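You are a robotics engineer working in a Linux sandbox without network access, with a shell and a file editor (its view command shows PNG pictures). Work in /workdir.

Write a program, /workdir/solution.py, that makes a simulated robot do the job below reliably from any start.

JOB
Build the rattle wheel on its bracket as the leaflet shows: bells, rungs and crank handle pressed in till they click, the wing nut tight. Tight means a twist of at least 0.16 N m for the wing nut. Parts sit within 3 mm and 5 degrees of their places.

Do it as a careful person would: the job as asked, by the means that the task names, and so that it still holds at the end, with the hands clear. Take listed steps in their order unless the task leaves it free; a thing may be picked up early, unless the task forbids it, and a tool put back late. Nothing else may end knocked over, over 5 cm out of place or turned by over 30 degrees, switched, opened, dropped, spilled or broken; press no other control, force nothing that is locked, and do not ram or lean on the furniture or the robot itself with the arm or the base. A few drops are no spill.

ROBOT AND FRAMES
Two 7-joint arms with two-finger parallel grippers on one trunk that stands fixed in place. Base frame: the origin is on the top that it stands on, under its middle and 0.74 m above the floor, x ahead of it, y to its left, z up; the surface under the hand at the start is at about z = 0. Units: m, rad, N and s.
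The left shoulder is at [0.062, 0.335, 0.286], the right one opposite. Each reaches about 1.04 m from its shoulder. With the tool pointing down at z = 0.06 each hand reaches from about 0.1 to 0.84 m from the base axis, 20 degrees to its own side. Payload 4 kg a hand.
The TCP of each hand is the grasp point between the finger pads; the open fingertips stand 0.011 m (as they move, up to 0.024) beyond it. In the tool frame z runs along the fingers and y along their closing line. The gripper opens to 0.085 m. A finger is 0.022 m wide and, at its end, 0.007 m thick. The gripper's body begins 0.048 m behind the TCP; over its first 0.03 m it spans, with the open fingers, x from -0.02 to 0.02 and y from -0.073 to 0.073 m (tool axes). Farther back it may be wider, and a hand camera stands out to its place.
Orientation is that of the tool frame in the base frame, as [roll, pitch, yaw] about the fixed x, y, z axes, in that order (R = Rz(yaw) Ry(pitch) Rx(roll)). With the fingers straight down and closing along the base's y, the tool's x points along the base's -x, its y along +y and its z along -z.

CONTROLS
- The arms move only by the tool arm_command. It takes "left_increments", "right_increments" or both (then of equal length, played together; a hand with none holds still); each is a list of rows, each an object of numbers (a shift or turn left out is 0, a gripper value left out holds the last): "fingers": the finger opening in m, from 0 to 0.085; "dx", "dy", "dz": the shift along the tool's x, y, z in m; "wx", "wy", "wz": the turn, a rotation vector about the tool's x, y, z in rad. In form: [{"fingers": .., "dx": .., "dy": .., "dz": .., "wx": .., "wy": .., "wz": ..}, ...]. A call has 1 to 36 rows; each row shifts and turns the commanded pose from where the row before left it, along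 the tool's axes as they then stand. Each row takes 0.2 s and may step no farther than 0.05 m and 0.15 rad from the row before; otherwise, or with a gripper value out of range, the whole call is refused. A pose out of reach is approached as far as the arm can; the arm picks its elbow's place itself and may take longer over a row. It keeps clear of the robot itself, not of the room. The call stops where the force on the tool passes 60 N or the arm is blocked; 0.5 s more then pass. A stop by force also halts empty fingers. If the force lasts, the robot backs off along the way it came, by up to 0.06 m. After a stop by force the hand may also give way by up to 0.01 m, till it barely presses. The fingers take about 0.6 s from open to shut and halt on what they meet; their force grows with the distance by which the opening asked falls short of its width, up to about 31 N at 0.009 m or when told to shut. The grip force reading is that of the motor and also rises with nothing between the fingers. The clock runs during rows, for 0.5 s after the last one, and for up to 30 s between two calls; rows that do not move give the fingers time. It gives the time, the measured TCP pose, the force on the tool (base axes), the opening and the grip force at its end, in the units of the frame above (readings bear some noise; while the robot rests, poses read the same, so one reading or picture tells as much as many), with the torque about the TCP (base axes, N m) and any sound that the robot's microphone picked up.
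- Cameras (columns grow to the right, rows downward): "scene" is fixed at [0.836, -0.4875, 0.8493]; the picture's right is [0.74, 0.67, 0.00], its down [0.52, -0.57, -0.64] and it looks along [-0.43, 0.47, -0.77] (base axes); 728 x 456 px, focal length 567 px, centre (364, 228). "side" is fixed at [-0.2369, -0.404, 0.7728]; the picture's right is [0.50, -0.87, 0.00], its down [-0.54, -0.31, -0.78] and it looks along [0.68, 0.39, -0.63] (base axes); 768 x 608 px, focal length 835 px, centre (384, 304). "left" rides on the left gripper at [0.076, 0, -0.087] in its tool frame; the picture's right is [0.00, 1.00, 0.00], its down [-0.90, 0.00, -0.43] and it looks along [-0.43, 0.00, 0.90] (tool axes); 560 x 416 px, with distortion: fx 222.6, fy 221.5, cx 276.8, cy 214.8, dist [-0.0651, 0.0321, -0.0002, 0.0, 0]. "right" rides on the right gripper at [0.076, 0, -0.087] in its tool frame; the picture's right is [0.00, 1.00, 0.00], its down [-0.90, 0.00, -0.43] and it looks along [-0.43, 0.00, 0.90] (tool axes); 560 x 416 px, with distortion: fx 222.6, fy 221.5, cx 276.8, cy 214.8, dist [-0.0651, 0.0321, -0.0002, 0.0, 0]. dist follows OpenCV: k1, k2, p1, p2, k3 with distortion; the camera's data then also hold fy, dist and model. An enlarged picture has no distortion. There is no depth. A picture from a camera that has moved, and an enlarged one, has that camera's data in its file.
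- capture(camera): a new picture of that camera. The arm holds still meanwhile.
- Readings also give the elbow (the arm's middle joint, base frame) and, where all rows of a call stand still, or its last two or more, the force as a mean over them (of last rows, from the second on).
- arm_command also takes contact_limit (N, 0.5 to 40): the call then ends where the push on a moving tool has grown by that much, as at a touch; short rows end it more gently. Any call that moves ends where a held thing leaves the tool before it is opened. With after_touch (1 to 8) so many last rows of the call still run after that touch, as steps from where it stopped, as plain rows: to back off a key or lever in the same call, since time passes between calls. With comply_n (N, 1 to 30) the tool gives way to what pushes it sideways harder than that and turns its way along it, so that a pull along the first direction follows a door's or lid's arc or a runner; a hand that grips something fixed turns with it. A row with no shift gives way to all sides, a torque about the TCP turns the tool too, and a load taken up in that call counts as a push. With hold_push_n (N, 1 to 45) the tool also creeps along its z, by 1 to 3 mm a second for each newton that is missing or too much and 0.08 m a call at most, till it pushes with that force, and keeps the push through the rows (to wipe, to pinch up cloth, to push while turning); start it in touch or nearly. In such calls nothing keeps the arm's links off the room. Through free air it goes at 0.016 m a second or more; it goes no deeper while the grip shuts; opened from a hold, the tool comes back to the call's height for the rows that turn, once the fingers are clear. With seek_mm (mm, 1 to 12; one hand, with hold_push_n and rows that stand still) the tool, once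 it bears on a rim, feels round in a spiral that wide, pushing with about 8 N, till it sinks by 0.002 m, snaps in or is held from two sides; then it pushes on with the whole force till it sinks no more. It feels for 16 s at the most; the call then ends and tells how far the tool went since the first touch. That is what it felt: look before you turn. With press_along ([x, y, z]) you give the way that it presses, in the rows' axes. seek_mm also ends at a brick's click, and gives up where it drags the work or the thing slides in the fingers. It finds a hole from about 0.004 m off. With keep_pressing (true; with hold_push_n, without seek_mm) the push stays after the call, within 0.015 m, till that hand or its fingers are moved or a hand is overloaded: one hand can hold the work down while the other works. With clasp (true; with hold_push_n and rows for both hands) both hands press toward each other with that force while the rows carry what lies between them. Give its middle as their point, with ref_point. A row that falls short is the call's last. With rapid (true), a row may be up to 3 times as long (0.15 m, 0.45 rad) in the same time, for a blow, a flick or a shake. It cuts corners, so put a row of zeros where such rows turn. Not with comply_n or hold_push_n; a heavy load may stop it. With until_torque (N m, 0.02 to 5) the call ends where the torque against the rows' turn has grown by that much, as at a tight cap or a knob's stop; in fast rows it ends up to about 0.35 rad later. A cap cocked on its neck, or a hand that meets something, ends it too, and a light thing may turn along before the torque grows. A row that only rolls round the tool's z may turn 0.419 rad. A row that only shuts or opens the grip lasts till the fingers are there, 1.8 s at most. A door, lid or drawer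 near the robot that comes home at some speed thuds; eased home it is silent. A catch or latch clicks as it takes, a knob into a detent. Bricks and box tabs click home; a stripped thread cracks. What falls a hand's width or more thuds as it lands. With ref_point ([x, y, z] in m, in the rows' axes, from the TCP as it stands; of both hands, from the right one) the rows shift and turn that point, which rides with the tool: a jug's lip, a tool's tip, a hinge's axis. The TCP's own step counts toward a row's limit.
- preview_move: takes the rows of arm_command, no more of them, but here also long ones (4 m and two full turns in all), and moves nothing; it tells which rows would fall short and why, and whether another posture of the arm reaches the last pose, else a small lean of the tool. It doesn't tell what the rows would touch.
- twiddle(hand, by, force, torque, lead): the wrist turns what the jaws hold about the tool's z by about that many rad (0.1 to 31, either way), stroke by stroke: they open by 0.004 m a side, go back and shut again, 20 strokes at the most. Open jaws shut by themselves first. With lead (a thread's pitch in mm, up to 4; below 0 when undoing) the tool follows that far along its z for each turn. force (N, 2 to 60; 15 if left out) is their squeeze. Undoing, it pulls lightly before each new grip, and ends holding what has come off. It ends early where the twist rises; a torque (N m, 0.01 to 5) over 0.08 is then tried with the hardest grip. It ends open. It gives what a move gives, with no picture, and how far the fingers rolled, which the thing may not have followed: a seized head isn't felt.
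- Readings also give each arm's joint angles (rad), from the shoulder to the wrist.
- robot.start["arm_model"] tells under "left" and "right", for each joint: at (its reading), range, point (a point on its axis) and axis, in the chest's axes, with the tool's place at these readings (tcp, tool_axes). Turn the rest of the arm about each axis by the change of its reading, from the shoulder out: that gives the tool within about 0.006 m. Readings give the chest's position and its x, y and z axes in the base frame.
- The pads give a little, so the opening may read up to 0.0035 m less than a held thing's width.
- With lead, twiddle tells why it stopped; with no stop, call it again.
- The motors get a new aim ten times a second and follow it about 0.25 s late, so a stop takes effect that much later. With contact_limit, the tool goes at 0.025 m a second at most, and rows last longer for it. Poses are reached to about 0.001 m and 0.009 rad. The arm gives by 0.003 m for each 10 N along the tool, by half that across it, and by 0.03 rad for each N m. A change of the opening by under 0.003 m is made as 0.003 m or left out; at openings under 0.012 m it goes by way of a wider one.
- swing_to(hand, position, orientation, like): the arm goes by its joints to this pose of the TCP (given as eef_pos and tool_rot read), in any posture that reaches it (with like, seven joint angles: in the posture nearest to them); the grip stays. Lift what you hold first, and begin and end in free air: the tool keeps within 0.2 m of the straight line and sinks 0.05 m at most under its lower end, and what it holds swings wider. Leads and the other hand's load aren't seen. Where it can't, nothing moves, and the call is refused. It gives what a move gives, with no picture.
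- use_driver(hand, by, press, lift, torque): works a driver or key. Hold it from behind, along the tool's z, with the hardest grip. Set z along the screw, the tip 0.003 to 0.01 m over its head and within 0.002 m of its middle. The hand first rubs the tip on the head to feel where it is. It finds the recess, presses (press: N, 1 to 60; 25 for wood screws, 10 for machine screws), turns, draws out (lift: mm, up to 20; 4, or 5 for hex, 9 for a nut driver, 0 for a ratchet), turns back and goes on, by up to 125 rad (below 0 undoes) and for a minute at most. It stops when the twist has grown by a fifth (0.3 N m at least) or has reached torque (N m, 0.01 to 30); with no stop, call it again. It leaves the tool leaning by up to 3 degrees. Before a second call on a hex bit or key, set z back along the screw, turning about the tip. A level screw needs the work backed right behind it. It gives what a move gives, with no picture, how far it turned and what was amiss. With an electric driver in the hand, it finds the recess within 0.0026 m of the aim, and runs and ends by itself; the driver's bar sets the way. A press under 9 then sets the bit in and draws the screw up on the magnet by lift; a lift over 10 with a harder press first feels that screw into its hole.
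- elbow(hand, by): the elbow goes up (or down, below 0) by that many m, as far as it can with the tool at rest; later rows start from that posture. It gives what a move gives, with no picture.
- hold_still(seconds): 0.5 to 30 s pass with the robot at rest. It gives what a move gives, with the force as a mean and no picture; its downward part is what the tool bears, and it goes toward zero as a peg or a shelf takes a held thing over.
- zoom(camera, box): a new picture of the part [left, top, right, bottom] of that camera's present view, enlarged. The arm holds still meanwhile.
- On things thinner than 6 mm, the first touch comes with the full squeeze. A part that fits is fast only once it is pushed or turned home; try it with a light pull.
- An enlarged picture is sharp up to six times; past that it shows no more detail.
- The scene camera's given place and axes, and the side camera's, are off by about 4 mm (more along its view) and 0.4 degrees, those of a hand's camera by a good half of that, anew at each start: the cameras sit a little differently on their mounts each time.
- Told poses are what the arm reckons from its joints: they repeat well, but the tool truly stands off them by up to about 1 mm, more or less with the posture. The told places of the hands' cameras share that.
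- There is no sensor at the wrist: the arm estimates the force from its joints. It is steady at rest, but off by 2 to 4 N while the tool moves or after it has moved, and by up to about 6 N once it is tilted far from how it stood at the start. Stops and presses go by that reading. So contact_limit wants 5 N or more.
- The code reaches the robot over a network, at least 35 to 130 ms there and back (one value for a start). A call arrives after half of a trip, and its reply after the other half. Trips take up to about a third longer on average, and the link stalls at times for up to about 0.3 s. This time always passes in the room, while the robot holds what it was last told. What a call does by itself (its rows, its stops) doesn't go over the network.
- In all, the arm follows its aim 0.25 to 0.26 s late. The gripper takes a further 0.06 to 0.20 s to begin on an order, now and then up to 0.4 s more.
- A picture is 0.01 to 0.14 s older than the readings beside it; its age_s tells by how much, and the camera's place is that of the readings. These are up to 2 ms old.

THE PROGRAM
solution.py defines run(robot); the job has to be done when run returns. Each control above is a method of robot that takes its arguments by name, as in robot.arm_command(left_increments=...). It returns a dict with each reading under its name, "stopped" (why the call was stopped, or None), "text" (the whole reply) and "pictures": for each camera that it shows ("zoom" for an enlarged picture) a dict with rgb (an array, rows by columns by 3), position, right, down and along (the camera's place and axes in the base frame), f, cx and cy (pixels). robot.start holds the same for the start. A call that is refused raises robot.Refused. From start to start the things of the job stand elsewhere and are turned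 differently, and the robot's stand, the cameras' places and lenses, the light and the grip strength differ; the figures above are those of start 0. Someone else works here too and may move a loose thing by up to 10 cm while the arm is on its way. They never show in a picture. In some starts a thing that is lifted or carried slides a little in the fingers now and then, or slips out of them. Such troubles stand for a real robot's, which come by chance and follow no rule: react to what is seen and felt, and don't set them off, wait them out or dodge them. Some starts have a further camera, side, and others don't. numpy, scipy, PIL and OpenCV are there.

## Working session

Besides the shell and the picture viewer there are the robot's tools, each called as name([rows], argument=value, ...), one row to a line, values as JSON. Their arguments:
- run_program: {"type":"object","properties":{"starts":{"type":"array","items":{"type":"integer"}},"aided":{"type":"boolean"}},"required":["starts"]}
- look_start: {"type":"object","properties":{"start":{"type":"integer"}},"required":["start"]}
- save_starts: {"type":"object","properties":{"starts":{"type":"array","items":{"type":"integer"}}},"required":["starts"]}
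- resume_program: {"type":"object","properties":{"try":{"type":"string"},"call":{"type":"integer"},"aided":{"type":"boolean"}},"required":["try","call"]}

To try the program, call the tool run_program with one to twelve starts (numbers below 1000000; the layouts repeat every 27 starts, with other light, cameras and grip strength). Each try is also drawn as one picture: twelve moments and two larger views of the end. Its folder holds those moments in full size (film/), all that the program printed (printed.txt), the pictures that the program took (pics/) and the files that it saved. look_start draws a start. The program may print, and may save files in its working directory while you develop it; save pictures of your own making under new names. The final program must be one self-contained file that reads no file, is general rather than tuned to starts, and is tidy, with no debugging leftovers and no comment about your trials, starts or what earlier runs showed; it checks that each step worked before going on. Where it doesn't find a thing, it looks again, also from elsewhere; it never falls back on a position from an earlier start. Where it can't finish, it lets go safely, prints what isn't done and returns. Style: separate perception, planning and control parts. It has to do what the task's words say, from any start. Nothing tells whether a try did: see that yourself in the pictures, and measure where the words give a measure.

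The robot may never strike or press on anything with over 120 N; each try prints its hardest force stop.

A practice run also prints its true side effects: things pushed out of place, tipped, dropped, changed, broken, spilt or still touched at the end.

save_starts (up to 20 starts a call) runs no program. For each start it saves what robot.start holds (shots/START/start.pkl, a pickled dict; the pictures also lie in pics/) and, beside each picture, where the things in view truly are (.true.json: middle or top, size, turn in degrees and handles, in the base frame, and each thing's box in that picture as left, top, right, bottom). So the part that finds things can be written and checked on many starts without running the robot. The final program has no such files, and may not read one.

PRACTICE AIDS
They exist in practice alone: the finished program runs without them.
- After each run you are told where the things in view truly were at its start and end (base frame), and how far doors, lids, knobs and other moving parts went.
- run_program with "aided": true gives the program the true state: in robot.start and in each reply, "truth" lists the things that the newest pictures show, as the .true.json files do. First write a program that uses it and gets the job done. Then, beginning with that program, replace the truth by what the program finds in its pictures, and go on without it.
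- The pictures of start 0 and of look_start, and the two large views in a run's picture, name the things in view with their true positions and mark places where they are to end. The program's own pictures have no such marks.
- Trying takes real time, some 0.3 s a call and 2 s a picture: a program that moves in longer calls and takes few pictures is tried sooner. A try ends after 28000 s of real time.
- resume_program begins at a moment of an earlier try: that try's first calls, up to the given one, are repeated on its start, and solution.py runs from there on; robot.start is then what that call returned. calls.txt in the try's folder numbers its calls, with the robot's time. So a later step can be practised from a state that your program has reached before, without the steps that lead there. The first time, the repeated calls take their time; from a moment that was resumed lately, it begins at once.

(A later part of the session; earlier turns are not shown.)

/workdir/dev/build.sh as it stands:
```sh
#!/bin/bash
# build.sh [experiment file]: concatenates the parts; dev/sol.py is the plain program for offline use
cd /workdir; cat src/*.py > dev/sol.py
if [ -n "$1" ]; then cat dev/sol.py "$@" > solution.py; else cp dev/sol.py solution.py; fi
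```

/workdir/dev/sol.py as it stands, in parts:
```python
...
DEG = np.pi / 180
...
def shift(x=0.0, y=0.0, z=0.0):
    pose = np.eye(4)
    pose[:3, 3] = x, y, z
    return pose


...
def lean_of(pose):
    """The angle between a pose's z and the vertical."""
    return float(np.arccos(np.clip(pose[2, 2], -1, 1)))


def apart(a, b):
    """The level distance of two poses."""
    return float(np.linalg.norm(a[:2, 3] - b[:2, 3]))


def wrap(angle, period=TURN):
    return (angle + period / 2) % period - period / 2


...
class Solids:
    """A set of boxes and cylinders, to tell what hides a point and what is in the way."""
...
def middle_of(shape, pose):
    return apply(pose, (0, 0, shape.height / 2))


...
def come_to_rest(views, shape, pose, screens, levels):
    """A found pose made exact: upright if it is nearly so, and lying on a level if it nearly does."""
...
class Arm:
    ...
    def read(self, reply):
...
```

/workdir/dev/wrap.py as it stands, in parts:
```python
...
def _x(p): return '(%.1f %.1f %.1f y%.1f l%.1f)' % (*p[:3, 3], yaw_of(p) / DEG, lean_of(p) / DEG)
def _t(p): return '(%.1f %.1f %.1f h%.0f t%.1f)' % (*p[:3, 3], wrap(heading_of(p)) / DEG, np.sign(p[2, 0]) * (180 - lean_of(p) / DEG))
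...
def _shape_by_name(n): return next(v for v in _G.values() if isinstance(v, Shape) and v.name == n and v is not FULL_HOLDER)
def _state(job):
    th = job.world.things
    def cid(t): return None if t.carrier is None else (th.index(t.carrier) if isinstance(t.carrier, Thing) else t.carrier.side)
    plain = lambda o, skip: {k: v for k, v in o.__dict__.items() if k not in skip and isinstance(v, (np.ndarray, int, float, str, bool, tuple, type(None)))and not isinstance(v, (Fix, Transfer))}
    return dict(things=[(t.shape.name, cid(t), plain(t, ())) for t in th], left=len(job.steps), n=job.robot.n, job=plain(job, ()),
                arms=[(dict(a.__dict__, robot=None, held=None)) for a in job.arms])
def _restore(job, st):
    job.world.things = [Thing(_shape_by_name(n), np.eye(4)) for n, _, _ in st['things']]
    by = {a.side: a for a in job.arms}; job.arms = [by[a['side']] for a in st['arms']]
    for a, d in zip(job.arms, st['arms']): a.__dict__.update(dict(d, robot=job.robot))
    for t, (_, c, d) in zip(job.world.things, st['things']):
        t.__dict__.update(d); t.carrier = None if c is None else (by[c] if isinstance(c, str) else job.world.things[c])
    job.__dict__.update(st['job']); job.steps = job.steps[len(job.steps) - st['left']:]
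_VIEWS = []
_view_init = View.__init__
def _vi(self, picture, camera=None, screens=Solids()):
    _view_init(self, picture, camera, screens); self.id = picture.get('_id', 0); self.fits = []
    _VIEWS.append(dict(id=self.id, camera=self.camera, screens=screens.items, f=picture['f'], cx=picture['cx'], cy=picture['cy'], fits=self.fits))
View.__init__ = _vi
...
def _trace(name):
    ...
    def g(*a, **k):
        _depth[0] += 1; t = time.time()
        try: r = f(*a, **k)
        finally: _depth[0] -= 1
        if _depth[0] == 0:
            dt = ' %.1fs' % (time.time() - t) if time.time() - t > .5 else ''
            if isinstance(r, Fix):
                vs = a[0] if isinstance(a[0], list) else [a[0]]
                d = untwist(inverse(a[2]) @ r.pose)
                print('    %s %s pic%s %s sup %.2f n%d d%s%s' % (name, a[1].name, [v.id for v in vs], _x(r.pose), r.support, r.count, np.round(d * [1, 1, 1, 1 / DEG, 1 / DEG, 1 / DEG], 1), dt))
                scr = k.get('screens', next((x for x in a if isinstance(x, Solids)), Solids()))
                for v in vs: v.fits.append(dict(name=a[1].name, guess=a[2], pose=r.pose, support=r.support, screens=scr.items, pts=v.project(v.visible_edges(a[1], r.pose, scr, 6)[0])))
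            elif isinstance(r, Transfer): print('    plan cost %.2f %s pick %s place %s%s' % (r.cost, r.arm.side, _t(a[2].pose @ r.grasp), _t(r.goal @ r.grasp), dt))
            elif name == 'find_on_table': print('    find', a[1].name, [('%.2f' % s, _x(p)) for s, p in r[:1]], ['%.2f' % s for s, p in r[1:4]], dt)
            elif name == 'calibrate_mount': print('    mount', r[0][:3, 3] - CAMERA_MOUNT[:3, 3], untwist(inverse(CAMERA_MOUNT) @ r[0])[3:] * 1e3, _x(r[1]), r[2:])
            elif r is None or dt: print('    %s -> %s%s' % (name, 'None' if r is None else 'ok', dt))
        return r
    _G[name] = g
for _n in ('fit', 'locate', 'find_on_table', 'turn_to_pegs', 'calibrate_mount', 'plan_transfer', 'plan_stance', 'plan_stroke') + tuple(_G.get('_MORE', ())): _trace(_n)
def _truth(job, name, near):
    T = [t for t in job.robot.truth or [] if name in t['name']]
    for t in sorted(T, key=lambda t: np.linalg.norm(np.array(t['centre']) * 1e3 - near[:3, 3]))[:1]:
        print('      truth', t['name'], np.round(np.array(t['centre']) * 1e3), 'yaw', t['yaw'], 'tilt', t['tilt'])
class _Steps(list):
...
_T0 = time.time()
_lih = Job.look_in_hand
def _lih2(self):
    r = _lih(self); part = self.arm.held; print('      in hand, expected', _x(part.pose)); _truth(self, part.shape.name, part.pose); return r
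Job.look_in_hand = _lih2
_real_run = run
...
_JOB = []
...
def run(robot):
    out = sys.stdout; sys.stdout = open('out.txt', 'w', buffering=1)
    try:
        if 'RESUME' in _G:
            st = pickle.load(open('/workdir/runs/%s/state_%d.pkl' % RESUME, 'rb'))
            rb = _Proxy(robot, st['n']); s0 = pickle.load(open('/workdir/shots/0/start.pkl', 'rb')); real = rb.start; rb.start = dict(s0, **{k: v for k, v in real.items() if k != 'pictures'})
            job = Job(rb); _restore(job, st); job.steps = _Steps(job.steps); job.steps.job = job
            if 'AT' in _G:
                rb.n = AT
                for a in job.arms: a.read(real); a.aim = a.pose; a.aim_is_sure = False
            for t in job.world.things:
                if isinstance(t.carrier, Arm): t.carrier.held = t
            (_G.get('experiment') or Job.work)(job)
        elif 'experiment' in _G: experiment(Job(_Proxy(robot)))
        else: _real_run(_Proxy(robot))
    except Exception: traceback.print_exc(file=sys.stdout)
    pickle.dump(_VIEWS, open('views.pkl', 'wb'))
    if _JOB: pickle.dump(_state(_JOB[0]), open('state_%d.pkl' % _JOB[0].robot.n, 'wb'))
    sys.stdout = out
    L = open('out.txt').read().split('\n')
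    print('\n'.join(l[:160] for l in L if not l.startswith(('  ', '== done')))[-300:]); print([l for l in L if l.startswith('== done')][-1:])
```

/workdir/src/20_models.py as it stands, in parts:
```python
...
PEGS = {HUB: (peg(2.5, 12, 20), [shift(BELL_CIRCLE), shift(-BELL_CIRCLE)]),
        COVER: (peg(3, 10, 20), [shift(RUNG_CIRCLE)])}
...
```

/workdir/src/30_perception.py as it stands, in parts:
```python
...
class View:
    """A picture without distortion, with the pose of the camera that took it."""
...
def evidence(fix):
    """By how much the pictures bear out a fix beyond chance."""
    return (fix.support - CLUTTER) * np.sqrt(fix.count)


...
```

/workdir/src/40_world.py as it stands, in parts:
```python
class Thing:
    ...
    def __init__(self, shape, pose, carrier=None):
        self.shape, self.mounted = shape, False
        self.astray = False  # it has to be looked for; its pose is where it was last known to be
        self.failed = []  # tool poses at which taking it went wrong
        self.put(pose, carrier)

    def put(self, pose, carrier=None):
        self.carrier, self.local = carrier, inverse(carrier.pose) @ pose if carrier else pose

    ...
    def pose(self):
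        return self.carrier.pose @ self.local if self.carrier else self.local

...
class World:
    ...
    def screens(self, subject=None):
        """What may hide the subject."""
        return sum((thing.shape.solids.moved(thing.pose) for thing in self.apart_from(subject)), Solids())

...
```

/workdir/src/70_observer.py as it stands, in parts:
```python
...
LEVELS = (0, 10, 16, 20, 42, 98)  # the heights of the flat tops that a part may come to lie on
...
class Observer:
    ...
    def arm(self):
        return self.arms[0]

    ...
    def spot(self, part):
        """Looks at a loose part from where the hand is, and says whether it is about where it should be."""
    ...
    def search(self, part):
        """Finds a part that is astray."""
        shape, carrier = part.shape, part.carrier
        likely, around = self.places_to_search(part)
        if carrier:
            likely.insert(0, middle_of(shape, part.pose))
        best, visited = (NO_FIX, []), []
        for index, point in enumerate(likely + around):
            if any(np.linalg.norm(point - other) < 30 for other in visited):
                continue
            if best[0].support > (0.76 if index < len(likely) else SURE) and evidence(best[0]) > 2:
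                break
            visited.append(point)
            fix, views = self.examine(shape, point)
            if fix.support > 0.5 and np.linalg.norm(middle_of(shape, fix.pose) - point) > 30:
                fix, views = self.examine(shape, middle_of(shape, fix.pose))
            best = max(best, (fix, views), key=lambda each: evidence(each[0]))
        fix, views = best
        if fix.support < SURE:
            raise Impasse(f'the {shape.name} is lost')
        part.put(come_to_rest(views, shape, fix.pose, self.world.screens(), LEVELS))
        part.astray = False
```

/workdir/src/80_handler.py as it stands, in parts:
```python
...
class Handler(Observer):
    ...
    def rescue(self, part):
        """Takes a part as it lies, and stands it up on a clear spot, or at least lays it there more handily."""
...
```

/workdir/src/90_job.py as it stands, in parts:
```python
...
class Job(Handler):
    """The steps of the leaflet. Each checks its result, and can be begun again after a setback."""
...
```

```bash
cd /workdir; cat src/80_handler.py src/90_job.py
```

```text
# ======================================================================================
# Handling: taking parts, setting them down, and picking up those that have fallen
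# ======================================================================================

class Handler(Observer):
    def __init__(self, robot):
        super().__init__(robot)
        self.cleared = []  # spots of the table that something has been taken from
        self.first_sight = NO_FIX  # the held part in the tool frame, as it showed when it was taken

    def fetch(self, part, goals, free_yaw, entry):
        """Takes a part for one of the poses that `goals()` gives, and returns the one that the grasp suits."""
        for _ in range(6):
            if part.astray:
                self.search(part)
            else:
                self.overlook()
            plan = None
            if lean_of(part.pose) < DEG and not (part.shape is COVER and apart(part.pose, self.axle) < 10):
                plan = self.approach(part, lambda: plan_transfer(self.world, self.arms, part, goals(), free_yaw, entry))
            if plan:
                self.grasp(part, plan)
                return plan.goal
            if not part.astray:
                self.rescue(part)
        raise Setback(f'the {part.shape.name} could not be taken')

    def approach(self, part, planner):
        """Goes before a part and looks at it, till it is where the plan takes it to be. Returns that plan.

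        Returns None if there is no plan, or if the part is gone; it is then marked as astray.
        """
        for _ in range(4):
            plan = planner()
            if plan is None:
                return None
            self.take_arm(plan.arm)
            before = part.pose
            self.travel(before @ plan.grasp @ shift(z=-LOOK_BACK), plan.width + ROOM_TO_CLOSE)
            if not self.spot(part):
                part.failed.append(before @ plan.grasp)
                break
            moved = untwist(inverse(before) @ part.pose)
            if np.linalg.norm(moved[:3]) < 4 and np.linalg.norm(moved[3:]) < 8 * DEG:
                return plan
        part.astray = True
        return None

    def grasp(self, part, plan):
        arm, tool, lying_at = self.arm, part.pose @ plan.grasp, part.pose
        pull = way_out(part, tool, plan.width, self.world.obstacles(part))
        part.astray = True
        part.failed.append(tool)
        arm.glide(arm.line(tool @ shift(z=-26), 15))
        if arm.run(arm.line(tool, 5), contact_limit=8):
            if apply(inverse(tool), arm.pose[:3, 3])[2] < -3:
                raise Setback(f'the fingers met something on the way to the {part.shape.name}')
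            arm.nudge((0, 0, 0.8))
        arm.set_gap(0)
        if abs(arm.gap - plan.width + 0.5) > 2.5:
            arm.set_gap(plan.width + ROOM_TO_CLOSE)
            raise Setback(f'the fingers did not close on the {part.shape.name}')
        local = inverse(arm.pose) @ part.pose
        local[1, 3] = 0 if lean_of(part.pose) < DEG else inverse(plan.grasp)[1, 3]
        part.put(arm.pose @ local, arm)
        arm.held, part.astray, part.failed = part, False, []
        if apply(lying_at, part.shape.solids.surface(5))[:, 2].min() < 3:
            self.cleared.append(shift(*middle_of(part.shape, lying_at)[:2]))
        self.first_sight = self.look_in_hand()
        if pull is not None and pull.any():
            arm.nudge((0, 0, 1), pull, step=5, contact_limit=12)

    def view_in_hand(self):
        part = self.arm.held
        return self.arm.look(middle_of(part.shape, part.pose), 2.3 * part.shape.radius + 0.5 * part.shape.height + 12)

    def look_in_hand(self):
        """The held part's fix in the tool frame."""
        arm, part = self.arm, self.arm.held
        turns = 0.2 * (part.shape in PEGS or part.shape is NUT)
        frame = part.pose[:3, :3] @ about('z', bearing(inverse(part.local)[:2, 1]) - np.pi / 2)[:3, :3]
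        fix = fit([self.view_in_hand()], part.shape, part.pose, (3, 1, 3, 0, 0.08, turns), axes=frame,
                  widths=(12, 7, 4, 3))
        return fix._replace(pose=inverse(arm.pose) @ fix.pose)

    def check_hold(self):
        """Finds out whether the part has slid in the fingers, and takes that into account."""
        arm, part, first = self.arm, self.arm.held, self.first_sight
        if first.support < CLUTTER:
            return
        view, was = self.view_in_hand(), arm.pose @ first.pose
        fix = max((fit([view], part.shape, shift(z=rise) @ was, (0.15, 0.15, 3, 0, 0, 0), widths=(9, 5, 3))
                   for rise in (0, -2.5, -5, -7.5, -10, 2.5)), key=lambda each: each.support)
        slide = fix.pose[2, 3] - was[2, 3]
        if fix.support < 0.55 * first.support:
            raise Setback(f'the {part.shape.name} has turned in the fingers')
        if abs(slide) > 1:
            part.put(shift(z=slide) @ part.pose, arm)
            self.first_sight = first._replace(pose=inverse(arm.pose) @ shift(z=slide) @ was)

    def carry(self, goal):
        """Takes the held part to a pose."""
        self.travel(goal @ inverse(self.arm.held.local))

    def align(self, goal):
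        self.arm.settle(goal @ inverse(self.arm.held.local))

    def let_go(self, pose, carrier=None):
        arm, part = self.arm, self.arm.held
        arm.held = None
        part.put(pose, carrier)
        arm.set_gap(arm.gap + ROOM_TO_CLOSE + 0.5)
        return part

    def clearings(self):
        """Flat spots that were seen to bear nothing but known things."""
        return self.cleared + [self.world.one(HOLDER).pose @ spot for spot in HOLDER_CLEARINGS]

    def set_down(self, goal):
        """Lowers the held part to a clear spot and leaves it; where it comes to rest has to be seen."""
        arm = self.arm
        self.carry(shift(z=14) @ goal)
        if arm.nudge((0, 0, -19), step=4, contact_limit=7):
            arm.nudge((0, 0, 1))
        part = self.let_go(goal)
        arm.glide(arm.line(shift(z=6) @ arm.aim @ shift(z=-30), 10) + [])
        arm.glide(arm.line(shift(z=part.shape.height) @ arm.aim, 20))
        part.astray = True

    def rescue(self, part):
        """Takes a part as it lies, and stands it up on a clear spot, or at least lays it there more handily."""
        spots = self.clearings() + [shift(*middle_of(part.shape, part.pose)[:2])] * (part.pose[2, 3] < 14)
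        plan = self.approach(part, lambda: plan_rescue(self.world, self.arms, part, spots))
        if plan:
            self.grasp(part, plan)
            self.set_down(plan.goal)
        elif not part.astray:
            raise Impasse(f'no way to take hold of the {part.shape.name}')

    def put_aside(self):
        """Stands the held part on a clear spot, so that it can be taken anew."""
        arm, part = self.arm, self.arm.held
        turn = about('z', heading_of(inverse(part.local)))
        _, goal = plan_set_down(self.world, arm, part, inverse(part.local @ turn), arm.gap, self.clearings(), True)
        if goal is None:
            self.let_go(part.pose).astray = True
        else:
            self.set_down(goal @ inverse(turn))


# ======================================================================================
# The job
# ======================================================================================

SOCKETS = {BELL: (HUB, 12.0, 8.0), RUNG: (HUB, 4.0, 8.0), CRANK: (COVER, 10.0, 10.0)}  # disc, seat, depth
RUNG_TOP = 98.0
ABOVE_AXLE, ABOVE_RUNGS = AXLE_TOP + 12, RUNG_TOP + 14
FREE_TURNS = 5 * TURN  # how far the nut can be run down briskly before its seat is near
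TIGHT = 0.42  # N m, read at rest; leaves room for the reading's error
TRIES = 5


def hop_pattern(radius):
    """Offsets on two rings, opposite ones after each other."""
    inner = [(radius, 60 * k) for k in (0, 3, 1, 4, 2, 5)]
    outer = [(1.8 * radius, 30 * k) for k in (1, 7, 3, 9, 5, 11, 0, 6, 2, 8, 4, 10)]
    return [on_circle(r, angle * DEG)[:3, 3] for r, angle in inner + outer]


class Job(Handler):
    """The steps of the leaflet. Each checks its result, and can be begun again after a setback."""

    def __init__(self, robot):
        super().__init__(robot)
        self.part = None  # the part that the present step is about
        self.run_down = 0.0  # how far the wing nut has been turned on its thread
        self.steps = ([('finding the things', self.survey),
                       ('spacer on the axle', self.mount_spacer), ('hub disc on the axle', self.mount_hub)]
                      + [(f'bell {n} pressed in', self.mount_bell) for n in (1, 2)]
                      + [(f'rung {n} pressed in', self.mount_rung) for n in range(1, 7)]
                      + [('cover disc on the rungs', self.mount_cover), ('wheel turned as shown', self.set_wheel),
                         ('washer on the axle', self.mount_washer), ('wing nut tight', self.mount_nut),
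                         ('crank handle pressed in', self.mount_crank), ('wheel left as shown', self.set_wheel)])

    def work(self):
        while self.steps:
            name, step = self.steps[0]
            for _ in range(TRIES):
                try:
                    step()
                    if self.arm.heard('pop'):
                        self.press_again()
                    break
                except (Setback, self.robot.Refused) as setback:
                    print(f'{name}: {setback}')
                    self.recover(setback)
            else:
                raise Impasse(f'{name}: it failed {TRIES} times')
            self.sounds.clear()
            self.part = None
            self.steps.pop(0)

    def recover(self, setback):
        """Leaves the hand empty and clear of the work."""
        arm = self.arm
        if arm.held and not isinstance(setback, Slipped):
            try:
                return self.put_aside()
            except Setback:
                pass
        if arm.held:
            part, arm.held, arm.held.astray = arm.held, None, True
            part.put(part.pose)
        try:
            arm.set_gap(arm.gap + 6 * (arm.gap > 3))
            arm.nudge((0, 0, 15), (0, 0, 30), step=10, contact_limit=20)
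        except Setback:
            pass

    def finish(self):
        """Lets go of whatever is held, and takes the hand away."""
        if self.steps:
            self.recover(None)
        self.park(self.arm)

    def choose(self, shape):
        """The part for the present step: the one that was begun with, else the nearest that is left."""
        if self.part is None:
            loose = [thing for thing in self.world.all(shape) if not thing.mounted]
            self.part = min(loose, key=lambda thing: apart(thing.pose, self.axle))
        if self.part.astray:
            self.search(self.part)
        return self.part

    # ---- putting parts on the axle

    def height_on_axle(self):
        return self.arm.held.pose[2, 3] - self.axle[2, 3]

    def lower(self, height):
        """Lowers the held part to a height on the axle, and says whether it touched before."""
        return self.arm.nudge((0, 0, height - self.height_on_axle()), step=5, contact_limit=8)

    def scrub(self):
        """Rubs the held part to and fro over the rim that it bears on, till it sinks; says whether it did."""
        arm, level = self.arm, self.arm.pose[2, 3]
        arm.nudge((0, 0, -4.5))
        for index in range(12):
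            reach = 4 + index // 4 / 2
            stroke = on_circle(reach, (index // 2 * 67.5 + index % 2 * 90) * DEG)[:3, 3]
            arm.nudge(stroke, -2 * stroke, stroke, step=0.6 * reach)
            if arm.pose[2, 3] < level - 2.2:
                return True
        arm.nudge((0, 0, 7))
        return False

    def over_axle(self, goal):
        """Brings the held part's bore over the axle's tip."""
        above = self.on_axle(AXLE_TOP + 7, yaw_of(goal))
        self.carry(above)
        self.check_hold()
        self.align(above)

    def slide_down(self, height):
        """Lowers the held part along the axle to within 4 mm of a height, working it past what it catches on."""
        for _ in range(6):
            if not self.lower(height) or self.height_on_axle() < height + 4:
                return
            self.check_hold()
            if self.height_on_axle() > height + 4 and not self.scrub():
                break
        raise Setback(f'the {self.arm.held.shape.name} stuck on its way down the axle')

    def thread_on(self, shape, release):
        """Puts a part on the axle and lets it go at a height, unless it has fallen into its place."""
        part = self.choose(shape)
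        if np.linalg.norm(part.pose[:3, 3] - self.on_axle(SEATS[shape])[:3, 3]) > 3.5:
            if self.tried_axle:
                self.measure_axle()
            goal = self.fetch(part, lambda: [self.on_axle(max(release, SEATS[shape]))], True, ABOVE_AXLE)
            self.over_axle(goal)
            self.tried_axle = True
            self.slide_down(release)
            self.let_go(part.pose)
        part.put(self.on_axle(SEATS[shape], yaw_of(part.pose)))
        self.confirm_on_axle(part)
        self.tried_axle = False

    tried_axle = False

    def confirm_on_axle(self, part):
        """Checks in a picture that a part lies at its height on the axle."""
        shape, seat = part.shape, self.on_axle(SEATS[part.shape])
        self.stand_off(self.axle, AXLE_TOP, 15)
        if shape in PEGS:
            height = part.pose[2, 3] if self.see_wheel(part) else np.inf
            height = part.pose[2, 3] if np.isfinite(height) else height
        else:
            view = self.arm.look(apply(seat, (0, 0, shape.height)), 50)
            fix = fit([view], shape, seat, (0.4, 0.4, 3, 0, 0, 0), self.world.screens(part), widths=(14, 8, 4, 3))
            height = fix.pose[2, 3] if fix.support > CLUTTER else np.inf
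        if abs(height - seat[2, 3]) > 2.5:
            part.put(part.pose)
            part.astray = True
            raise Setback(f'the {shape.name} does not lie in its place')
        part.mounted = True

    def mount_spacer(self):
        self.thread_on(SPACER, 64)

    def mount_hub(self):
        self.thread_on(HUB, SEATS[HUB] - 2)

    def mount_washer(self):
        self.thread_on(WASHER, SEATS[WASHER] + 0.5)

    def mount_cover(self):
        """The cover goes over the rungs with its peg in line with the bells."""
        part, hub = self.choose(COVER), self.world.one(HUB)

        def goals():
            return [hub.pose @ upright(0, 0, SEATS[COVER] - SEATS[HUB], yaw) for yaw in (0, np.pi)]

        while lean_of(part.pose) > DEG or apart(part.pose, self.axle) < 10:
            self.rescue(part)
            self.search(part)
        plan = plan_transfer(self.world, [self.arm], part, goals(), False, ABOVE_AXLE)
        if plan is None or plan.cost > 3.2:
            freer = plan_transfer(self.world, [self.arm], part, goals()[:1], True, ABOVE_AXLE)
            if freer and (plan is None or freer.cost + 1 < plan.cost):
                self.spin_wheel(hub, yaw_of(freer.goal), np.pi, 15 * DEG)
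        self.stand_off(self.axle, AXLE_TOP, 15)
        self.watch_wheel(hub)
        goal = self.fetch(part, goals, False, ABOVE_AXLE)
        self.over_axle(goal)
        self.slide_down(RUNG_TOP + 5)
        arm, fix = self.arm, self.look_in_hand()
        if fix.support > SURE:
            part.put(part.pose @ about('z', yaw_of(inverse(part.local) @ fix.pose)), arm)
        for offset in np.array([0, 2.5, -2.5, 5, -5, 7.5, -7.5]) * DEG:
            arm.swivel(self.axle[:3, 3], wrap(yaw_of(goal) + offset - yaw_of(part.pose)))
            self.lower(SEATS[COVER] - 2)
            if self.height_on_axle() < RUNG_TOP - 3:
                break
            arm.nudge((0, 0, 3))
        else:
            raise Setback('the cover disc did not go over the rungs')
        if self.height_on_axle() > SEATS[COVER] + 1.5:
            arm.press(16, 10)
        self.confirm_on_axle(self.let_go(goal, hub))

    # ---- turning the wheel

    def spin_wheel(self, disc_thing, yaw, period, tolerance):
        """Turns the wheel by a disc's boss, or by the crank once that is on, till the disc has the yaw."""
        arm, hub, crank = self.arm, self.world.one(HUB), self.world.one(CRANK)
        handle = crank if crank.mounted else disc_thing
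        grip = Grip(GRIPS[handle.shape].width, handle.shape.height - 13)
        for _ in range(6):
            angle = wrap(yaw - yaw_of(disc_thing.pose), period)
            if abs(angle) < tolerance:
                return
            tool, angle = plan_stroke(self.world, arm, handle, grip, angle)
            if tool is None:
                raise Setback('no way to reach the wheel to turn it')
            self.travel(shift(z=15) @ tool, grip.width + ROOM_TO_CLOSE)
            arm.settle(tool)
            arm.set_gap(0)
            hub.put(arm.swivel(disc_thing.pose[:3, 3], angle) @ hub.pose)
            arm.set_gap(grip.width + ROOM_TO_CLOSE)
            arm.glide(arm.line(shift(z=25) @ arm.aim, 13))
            self.watch_wheel(disc_thing)
        raise Setback('the wheel did not turn as it should')

    def set_wheel(self):
        cover = self.world.one(COVER)
        self.stand_off(self.axle, AXLE_TOP + 12, 15)
        self.watch_wheel(cover)
        self.spin_wheel(cover, yaw_of(self.world.one(BRACKET).pose) + CRANK_FROM_EYE, TURN, 2 * DEG)

    # ---- pressing parts in

    def free_sockets(self, shape):
        """The places on a disc that still wait for a part of this shape, in the disc's frame."""
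        disc_shape, seat, _ = SOCKETS[shape]
        places = [on_circle(RUNG_CIRCLE, angle) for angle in HOLE_ANGLES] if shape is RUNG else PEGS[disc_shape][1]
        taken = [thing.local for thing in self.world.all(shape) if thing.mounted]
        return [place @ shift(z=seat) for place in places if all(apart(place, other) > 5 for other in taken)]

    def present(self, disc_thing, part, sockets):
        """Turns a free socket toward the arm, if none is handy as the wheel stands."""
        hub = self.world.one(HUB)

        def cost_after(angle):
            before = hub.pose
            hub.put(before @ about('z', angle))
            goals = [disc_thing.pose @ each for each in sockets]
            plan = plan_transfer(self.world, [self.arm], part, goals, True, ABOVE_RUNGS)
            hub.put(before)
            return plan.cost if plan else np.inf

        as_it_stands = cost_after(0.0)
        if as_it_stands > 3.2:
            near = bearing(self.arm.shoulder - self.axle[:3, 3]) - yaw_of(disc_thing.pose)
            angle = min((wrap(near - bearing(each[:3, 3])) for each in sockets), key=abs)
            if cost_after(angle) + 1 < as_it_stands:
                self.spin_wheel(disc_thing, yaw_of(disc_thing.pose) + angle, TURN, 15 * DEG)

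    def hop(self, radius):
        """Taps the held part down around the spot where it bears, till it sinks; says whether it did."""
        arm, last = self.arm, np.zeros(3)
        level = arm.pose[2, 3]
        for offset in hop_pattern(radius):
            arm.nudge((0, 0, level + 2 - arm.aim[2, 3]), offset - last, (0, 0, 0), (0, 0, -6))
            last = offset
            if arm.pose[2, 3] < level - 2.2:
                return True
        arm.nudge((0, 0, 7), -last)
        return False

    def set_in(self, part, disc_thing, sockets):
        """Takes a part and sets it in one of a disc's sockets, as far as the grip can push it."""
        depth = SOCKETS[part.shape][2]
        if disc_thing.shape is HUB:
            self.present(disc_thing, part, sockets)
        goal = self.fetch(part, lambda: [disc_thing.pose @ socket for socket in sockets], True, ABOVE_RUNGS)
        arm, socket = self.arm, inverse(disc_thing.pose) @ goal

        def over_socket(height):
            return shift(z=height) @ disc_thing.pose @ socket

        def sunk():
            return arm.heard(*CLICKS) or part.pose[2, 3] < over_socket(depth - 3)[2, 3]

        for _ in range(3):
            self.carry(over_socket(depth + 10))
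            self.check_hold()
            self.watch_wheel(disc_thing)
            if apart(part.pose, over_socket(0)) < 4:
                break
        self.align(over_socket(depth + 3))
        self.sounds.clear()
        for _ in range(2):
            arm.nudge((0, 0, over_socket(-2)[2, 3] - part.pose[2, 3]), step=4, contact_limit=8)
            if not sunk():
                self.check_hold()
            if sunk():
                break
            if not self.hop(2.0):
                raise Setback(f'the {part.shape.name} missed its place')
        arm.press(16, 3)
        self.let_go(over_socket(0), disc_thing)
        arm.glide(arm.line(shift(z=part.shape.height - GRIPS[part.shape].floor + 8) @ arm.aim, 10))

    def thumb_press(self, part):
        """Presses on a part's top with the shut fingers; says whether it clicked."""
        arm = self.arm
        for _ in range(3):
            tool = plan_stance(self.world, arm, part.pose, Grip(0, part.shape.height), 0, part)
            if tool is None:
                raise Setback(f'no way to reach the top of the {part.shape.name}')
            self.travel(shift(z=10) @ tool, 0)
            before = part.pose
            self.watch_wheel(part.carrier)
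            if apart(before, part.pose) < 4:
                break
        arm.settle(shift(*part.pose[:3, 3] - before[:3, 3] + (0, 0, 6)) @ tool)
        arm.nudge((0, 0, -10), step=4, contact_limit=8)
        arm.press(52, 6)
        arm.glide(arm.line(shift(z=12) @ arm.aim, 8))
        return arm.heard(*CLICKS)

    def press_in(self, shape):
        part, disc_thing = self.choose(shape), self.world.one(SOCKETS[shape][0])
        sockets = self.free_sockets(shape)
        misses = [np.linalg.norm((disc_thing.pose @ socket - part.pose)[:3, 3]) for socket in sockets]
        if min(misses) < 3.5 and lean_of(part.pose) < DEG:
            part.put(disc_thing.pose @ sockets[np.argmin(misses)], disc_thing)
        else:
            self.set_in(part, disc_thing, sockets)
        if not (self.arm.heard(*CLICKS) or self.thumb_press(part)):
            part.astray = True
            raise Setback(f'the {shape.name} did not click')
        part.mounted = True

    def press_again(self):
        """Something has popped out of its seat: presses on the parts in reach till one clicks."""
        covered = self.world.one(COVER).mounted
        self.sounds.clear()
        for part in self.world.things:
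            if part.mounted and part.shape in ((CRANK,) if covered else (RUNG, BELL)) and self.thumb_press(part):
                return

    def mount_bell(self):
        self.press_in(BELL)

    def mount_rung(self):
        self.press_in(RUNG)

    def mount_crank(self):
        self.press_in(CRANK)

    # ---- the wing nut

    def mount_nut(self):
        part = self.choose(NUT)
        if not part.mounted:
            self.start_nut(part)
        self.tighten_nut(part)

    def start_nut(self, part):
        """Sets the nut on the axle's tip and turns it, till a light pull shows that it has taken the thread."""
        goal = self.fetch(part, lambda: [self.on_axle(THREAD_START)], True, ABOVE_AXLE)
        self.over_axle(goal)
        arm, above = self.arm, self.on_axle(AXLE_TOP + 4, yaw_of(goal))
        for offset in [np.zeros(3)] + hop_pattern(1.0)[:6]:
            if offset.any():
                self.align(shift(*offset) @ above)
            self.lower(THREAD_START - 4)
            arm.nudge((0, 0, -2.5), (0, 0, 0))
            arm.swivel(self.axle[:3, 3], FIRST_TURN)
            level = arm.pose[2, 3]
            arm.nudge((0, 0, 9), (0, 0, 0), step=3)
            if arm.pose[2, 3] < level + 2.5:
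                arm.nudge((0, 0, -6), step=3)
                arm.held, part.mounted, self.run_down = None, True, 0.0
                part.put(self.on_axle(THREAD_START, yaw_of(part.pose)))
                return arm.set_gap(FORK_OPEN)
        raise Setback('the wing nut did not take the thread')

    def tighten_nut(self, part):
        """Runs the nut down by half turns, with the fingers as a fork on its wings, till the twist rises."""
        arm = self.arm
        middle = plan_fork(self.world, arm, part, self.on_axle(SEATS[NUT]))
        if middle is None:
            raise Impasse('no way to reach the wing nut to turn it')
        self.travel(shift(z=20) @ middle, FORK_OPEN)
        if not self.watch_nut():
            part.mounted, part.astray = False, True
            raise Setback('the wing nut does not show on the axle')
        arm.settle(middle)
        wings = heading_of(middle) - yaw_of(part.pose)
        for _ in range(20):
            wings = wrap(wings + 35 * DEG, np.pi) - 35 * DEG
            arm.run(arm.line(middle @ about('z', self.rolled(middle)), 5), FORK_OPEN)
            arm.roll(wings - self.rolled(middle), 0.4)
            arm.set_gap(FORK_GAP)
            if self.run_down < FREE_TURNS:
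                halted = arm.roll(FORK_SWING - wings, 0.3, until_torque=1.0)
            else:
                halted = arm.roll(FORK_SWING - wings, 0.07, until_torque=0.35)
            tight = halted and self.nip_up()
            self.run_down += max(0.0, self.rolled(middle) - FORK_PLAY - wings)
            wings = max(wings, self.rolled(middle) - FORK_PLAY)
            if tight:
                break
        arm.roll(-10 * DEG, 0.1, until_torque=1.0)
        arm.set_gap(FORK_OPEN)
        arm.glide(arm.line(shift(z=20) @ arm.aim, 10))
        if not (self.watch_nut() and tight) or part.pose[2, 3] - self.axle[2, 3] > SEATS[NUT] + 2.6:
            raise Setback('the wing nut is not tight on its seat')

    def rolled(self, middle):
        return yaw_of(inverse(middle) @ self.arm.aim)

    def nip_up(self):
        """Turns on in small steps till the twist, or the fingers that it forces apart, show that the nut is tight."""
        arm = self.arm
        for _ in range(8):
            arm.rest()
            if arm.torque[2] > TIGHT or arm.gap > FORK_GAP + 2.5:
                return True
            arm.roll(4 * DEG, 0.1, until_torque=1.0)
        return False


def run(robot):
    job = Job(robot)
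    try:
        job.work()
    except Impasse as impasse:
        print(f'Stopped: {impasse}. Not done: {", ".join(name for name, _ in job.steps)}.')
    try:
        job.finish()
    except (Setback, robot.Refused) as setback:
        print(f'The hand could not be taken away: {setback}')
```

```bash
cd /workdir; python - <<'EOF'
import re
def sub(path, a, b, n=1):
    s = open(path).read()
    assert s.count(a) >= 1, (path, a)
    open(path, 'w').write(s.replace(a, b, n))
J='src/90_job.py'
sub(J, "        self.tried_axle = False\n\n    tried_axle = False\n", "        self.missed_axle = False\n")
s=open(J).read().replace('tried_axle','missed_axle'); open(J,'w').write(s)
sub(J, "        self.run_down = 0.0  # how far", "        self.missed_axle = False  # the last try to put a part on the axle came to nothing\n        self.run_down = 0.0  # how far")
sub(J, "            height = part.pose[2, 3] if np.isfinite(height) else height\n", "")
sub(J, """        while lean_of(part.pose) > DEG or apart(part.pose, self.axle) < 10:
            self.rescue(part)
            self.search(part)
""", """        if lean_of(part.pose) > DEG or apart(part.pose, self.axle) < 10:
            self.rescue(part)
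            self.search(part)
""")
H='src/80_handler.py'
sub(H, ", 10) + [])", ", 10))")
sub(H, "            if not self.spot(part):\n", "            if not self.spot(part) and not part.settled:\n")
W='src/40_world.py'
sub(W, "        self.failed = []", "        self.settled = False  # the last search found it where it was thought to be\n        self.failed = []")
O='src/70_observer.py'
sub(O, """        part.put(come_to_rest(views, shape, fix.pose, self.world.screens(), LEVELS))
        part.astray = False
""", """        pose = come_to_rest(views, shape, fix.pose, self.world.screens(), LEVELS)
        part.settled = shape not in PEGS and np.linalg.norm(middle_of(shape, pose) - middle_of(shape, part.pose)) < 4
        part.put(pose)
        part.astray = False
""")
D='dev/wrap.py'
sub(D, "job=plain(job, ()),\n", "job=plain(job, ()), cleared=job.cleared, part=None if job.part is None else th.index(job.part), failed=[t.failed for t in th],\n                overviews={k: [(v.image.round().astype(np.uint8), v.camera, v.screens.items, v.focal, v.centre) for v in vs] for k, vs in job.overviews.items()} if full else {},\n")
sub(D, "def _state(job):", "def _state(job, full=False):")
sub(D, "dict(a.__dict__, robot=None, held=None)", "dict(a.__dict__, robot=None, held=None, sounds=None)")
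sub(D, "a.__dict__.update(dict(d, robot=job.robot))", "a.__dict__.update(dict(d, robot=job.robot, sounds=job.sounds))")
sub(D, "job.steps = job.steps[len(job.steps) - st['left']:]\n", """job.steps = job.steps[len(job.steps) - st['left']:]
    job.cleared = st.get('cleared', []); job.part = None if st.get('part') is None else job.world.things[st['part']]
    for t, f in zip(job.world.things, st.get('failed', [])): t.failed = f
    for k, vs in st.get('overviews', {}).items():
        job.overviews[k] = [View(dict(rgb=i, f=f, cx=c[0] + .5, cy=c[1] + .5), cam, Solids(s)) for i, cam, s, f, c in vs]
""")
sub(D, "            elif isinstance(r, Transfer): print('    plan cost %.2f %s pick %s place %s%s' % (r.cost, r.arm.side, _t(a[2].pose @ r.grasp), _t(r.goal @ r.grasp), dt))",
       "            elif isinstance(r, Transfer): print('    %s cost %.2f %s pick %s place %s w%.0f%s' % (name, r.cost, r.arm.side, _t(a[2].pose @ r.grasp), _t(r.goal @ r.grasp), r.width, dt))\n            elif name == 'leads': print('    leads', np.round(r).tolist(), dt)")
sub(D, "            if isinstance(r, Fix):\n", "            if name == 'find_part': print('    find_part %s pic%s at %s -> %s sup %.2f n%d ev %.1f%s' % (a[1].name, [v.id for v in a[0]], np.round(a[2]), _x(r.pose), r.support, r.count, evidence(r), dt)); _truth(_JOB[0], a[1].name, r.pose if r.count else shift(*a[2]))\n            elif isinstance(r, Fix):\n")
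sub(D, "'plan_stroke')", "'plan_stroke', 'plan_rescue', 'find_part', 'leads', 'turn_to_riders', 'plan_set_down', 'plan_views', 'come_to_rest')")
sub(D, "_lih = Job.look_in_hand", "_lih = Handler.look_in_hand")
sub(D, "Job.look_in_hand = _lih2", "Handler.look_in_hand = _lih2")
sub(D, "pickle.dump(_state(_JOB[0]), open", "pickle.dump(_state(_JOB[0], True), open")
sub(D, "'yaw', t['yaw'], 'tilt', t['tilt'])", "'yaw', t.get('yaw'), 'tilt', t.get('tilt'))")
EOF
dev/build.sh dev/wrap.py; python -c "import solution"; cat dev/lg; ls shots; for k in $(seq 0 13); do ls shots/$k/pics | grep -c side.png; done | tr '\n' ' '
```

```text
#!/bin/bash
# lg run from to : log lines between two call numbers
awk -v a=$2 -v b=${3:-9999} '/^  #/{n=substr($1,2)+0} n>=a && n<=b' /workdir/runs/$1/out.txt | sed -e 's/stopped in row \([0-9]*\) ([a-z]* hand): the force on the tool changed.*now l/TOUCH\1/' -e 's/ q3 [-0-9.]*//' | grep -v '^  File\|^    [a-z_.]*(.*)$\|^ *[~^]*$\|^Traceback' | cut -c1-${W:-190}
0
1
10
11
12
13
2
3
4
5
6
7
8
9
1 1 1 1 1 1 1 1 1 1 1 1 1 1 
```

run_program(starts=[3,7], aided=true)

```text
start 3: the program ran to its end; ended at 669 s after 462 calls; force stops 0; side effects: none; picture: runs/028_start3/film.png
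truly, at the start (base frame, m): axle spacer middle [0.422, -0.147, 0.027], turned -95.0 degrees; hub disc middle [0.192, -0.135, 0.029], turned 134.0 degrees; cover disc middle [0.117, 0.162, 0.013], turned 117.0 degrees; nylon washer middle [0.472, -0.152, 0.029], turned -95.0 degrees; spool rung middle [0.431, -0.048, 0.037], turned -95.0 degrees; spool rung middle [0.436, 0.002, 0.037], turned -95.0 degrees; spool rung middle [0.481, -0.052, 0.037], turned -95.0 degrees; spool rung middle [0.486, -0.003, 0.037], turned -95.0 degrees; spool rung middle [0.531, -0.057, 0.037], turned -95.0 degrees; spool rung middle [0.535, -0.007, 0.037], turned -95.0 degrees; brass bell middle [0.427, -0.098, 0.034], turned -95.0 degrees; brass bell middle [0.477, -0.102, 0.034], turned -95.0 degrees; crank handle middle [0.526, -0.107, 0.035], turned -95.0 degrees; wing nut middle [0.522, -0.157, 0.03], turned 75.0 degrees; rattle wheel leaflet middle [0.479, 0.247, 0.133], turned 3.0 degrees; parts holder middle [0.479, -0.077, 0.016], turned -5.0 degrees
truly, at the end (base frame, m): axle spacer middle [0.35, -0.035, 0.023], turned -101.0 degrees; hub disc middle [0.35, -0.035, 0.059], turned 1.0 degrees; cover disc middle [0.35, -0.035, 0.101], turned 1.0 degrees; nylon washer middle [0.35, -0.035, 0.117], turned -76.0 degrees; spool rung middle [0.327, 0.002, 0.066], turned -162.0 degrees; spool rung middle [0.372, -0.073, 0.066], turned 157.0 degrees; spool rung middle [0.306, -0.036, 0.066], turned 154.0 degrees; spool rung middle [0.394, -0.034, 0.066], turned 155.0 degrees; spool rung middle [0.328, -0.074, 0.066], turned 108.0 degrees; spool rung middle [0.371, 0.003, 0.066], turned 139.0 degrees; brass bell middle [0.327, -0.049, 0.056], turned -148.0 degrees; brass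 bell middle [0.372, -0.022, 0.056], turned 170.0 degrees; crank handle middle [0.387, -0.013, 0.113], turned -73.0 degrees; wing nut middle [0.35, -0.035, 0.13], turned 61.0 degrees; rattle wheel leaflet middle [0.479, 0.247, 0.133], turned 3.0 degrees

['== done wheel left as shown call 461 left 0 t 664.7 real 701']

start 7: the program ran to its end; ended at 885 s after 567 calls; force stops 0; side effects: none; picture: runs/028_start7/film.png
truly, at the start (base frame, m): axle spacer middle [0.624, 0.142, 0.027], turned 79.0 degrees; hub disc middle [0.82, 0.061, 0.029], turned -22.0 degrees; cover disc middle [0.82, -0.117, 0.013], turned 101.0 degrees; nylon washer middle [0.575, 0.152, 0.029], turned 79.0 degrees; spool rung middle [0.605, 0.044, 0.037], turned 79.0 degrees; spool rung middle [0.595, -0.005, 0.037], turned 79.0 degrees; spool rung middle [0.556, 0.054, 0.037], turned 79.0 degrees; spool rung middle [0.546, 0.005, 0.037], turned 79.0 degrees; spool rung middle [0.507, 0.064, 0.037], turned 79.0 degrees; spool rung middle [0.497, 0.015, 0.037], turned 79.0 degrees; brass bell middle [0.614, 0.093, 0.034], turned 79.0 degrees; brass bell middle [0.565, 0.103, 0.034], turned 79.0 degrees; crank handle middle [0.516, 0.113, 0.035], turned 79.0 degrees; wing nut middle [0.526, 0.162, 0.03], turned -111.0 degrees; checked napkin middle [0.29, 0.08, 0.001], its own corners [[0.439, 0.23, 0.002], [0.14, 0.23, 0.0], [0.14, -0.07, 0.0], [0.44, -0.07, 0.0]], 100% lying open; parts holder middle [0.561, 0.079, 0.016], turned 169.0 degrees
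truly, at the end (base frame, m): axle spacer middle [0.701, -0.015, 0.023], turned 7.0 degrees; hub disc middle [0.7, -0.015, 0.059], turned -144.0 degrees; cover disc middle [0.7, -0.015, 0.101], turned -144.0 degrees; nylon washer middle [0.7, -0.015, 0.117], turned 92.0 degrees; spool rung middle [0.665, -0.041, 0.066], turned 126.0 degrees; spool rung middle [0.705, -0.059, 0.066], turned -177.0 degrees; spool rung middle [0.695, 0.028, 0.066], turned 170.0 degrees; spool rung middle [0.74, -0.033, 0.066], turned -172.0 degrees; spool rung middle [0.736, 0.01, 0.066], turned 125.0 degrees; spool rung middle [0.66, 0.002, 0.066], turned 169.0 degrees; brass bell middle [0.711, 0.008, 0.056], turned -73.0 degrees; brass bell middle [0.69, -0.039, 0.056], turned -160.0 degrees; crank handle middle [0.564, -0.011, 0.029], turned -40.0 degrees; wing nut middle [0.7, -0.015, 0.13], turned -121.0 degrees; rattle wheel leaflet middle [0.75, -0.306, 0.133], turned -178.0 degrees; parts holder middle [0.582, 0.007, 0.016], turned -177.0 degrees
the right arm did not get where it was sent
crank handle pressed in: the right arm did not get where it was sent
Stopped: crank handle pressed in: it failed 5 times. Not done: crank handle pressed in, wheel left as shown.
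The hand could not be taken away: the right arm did not get where it was sent

['== done wing nut tight call 502 left 2 t 742.2 real 759']
```

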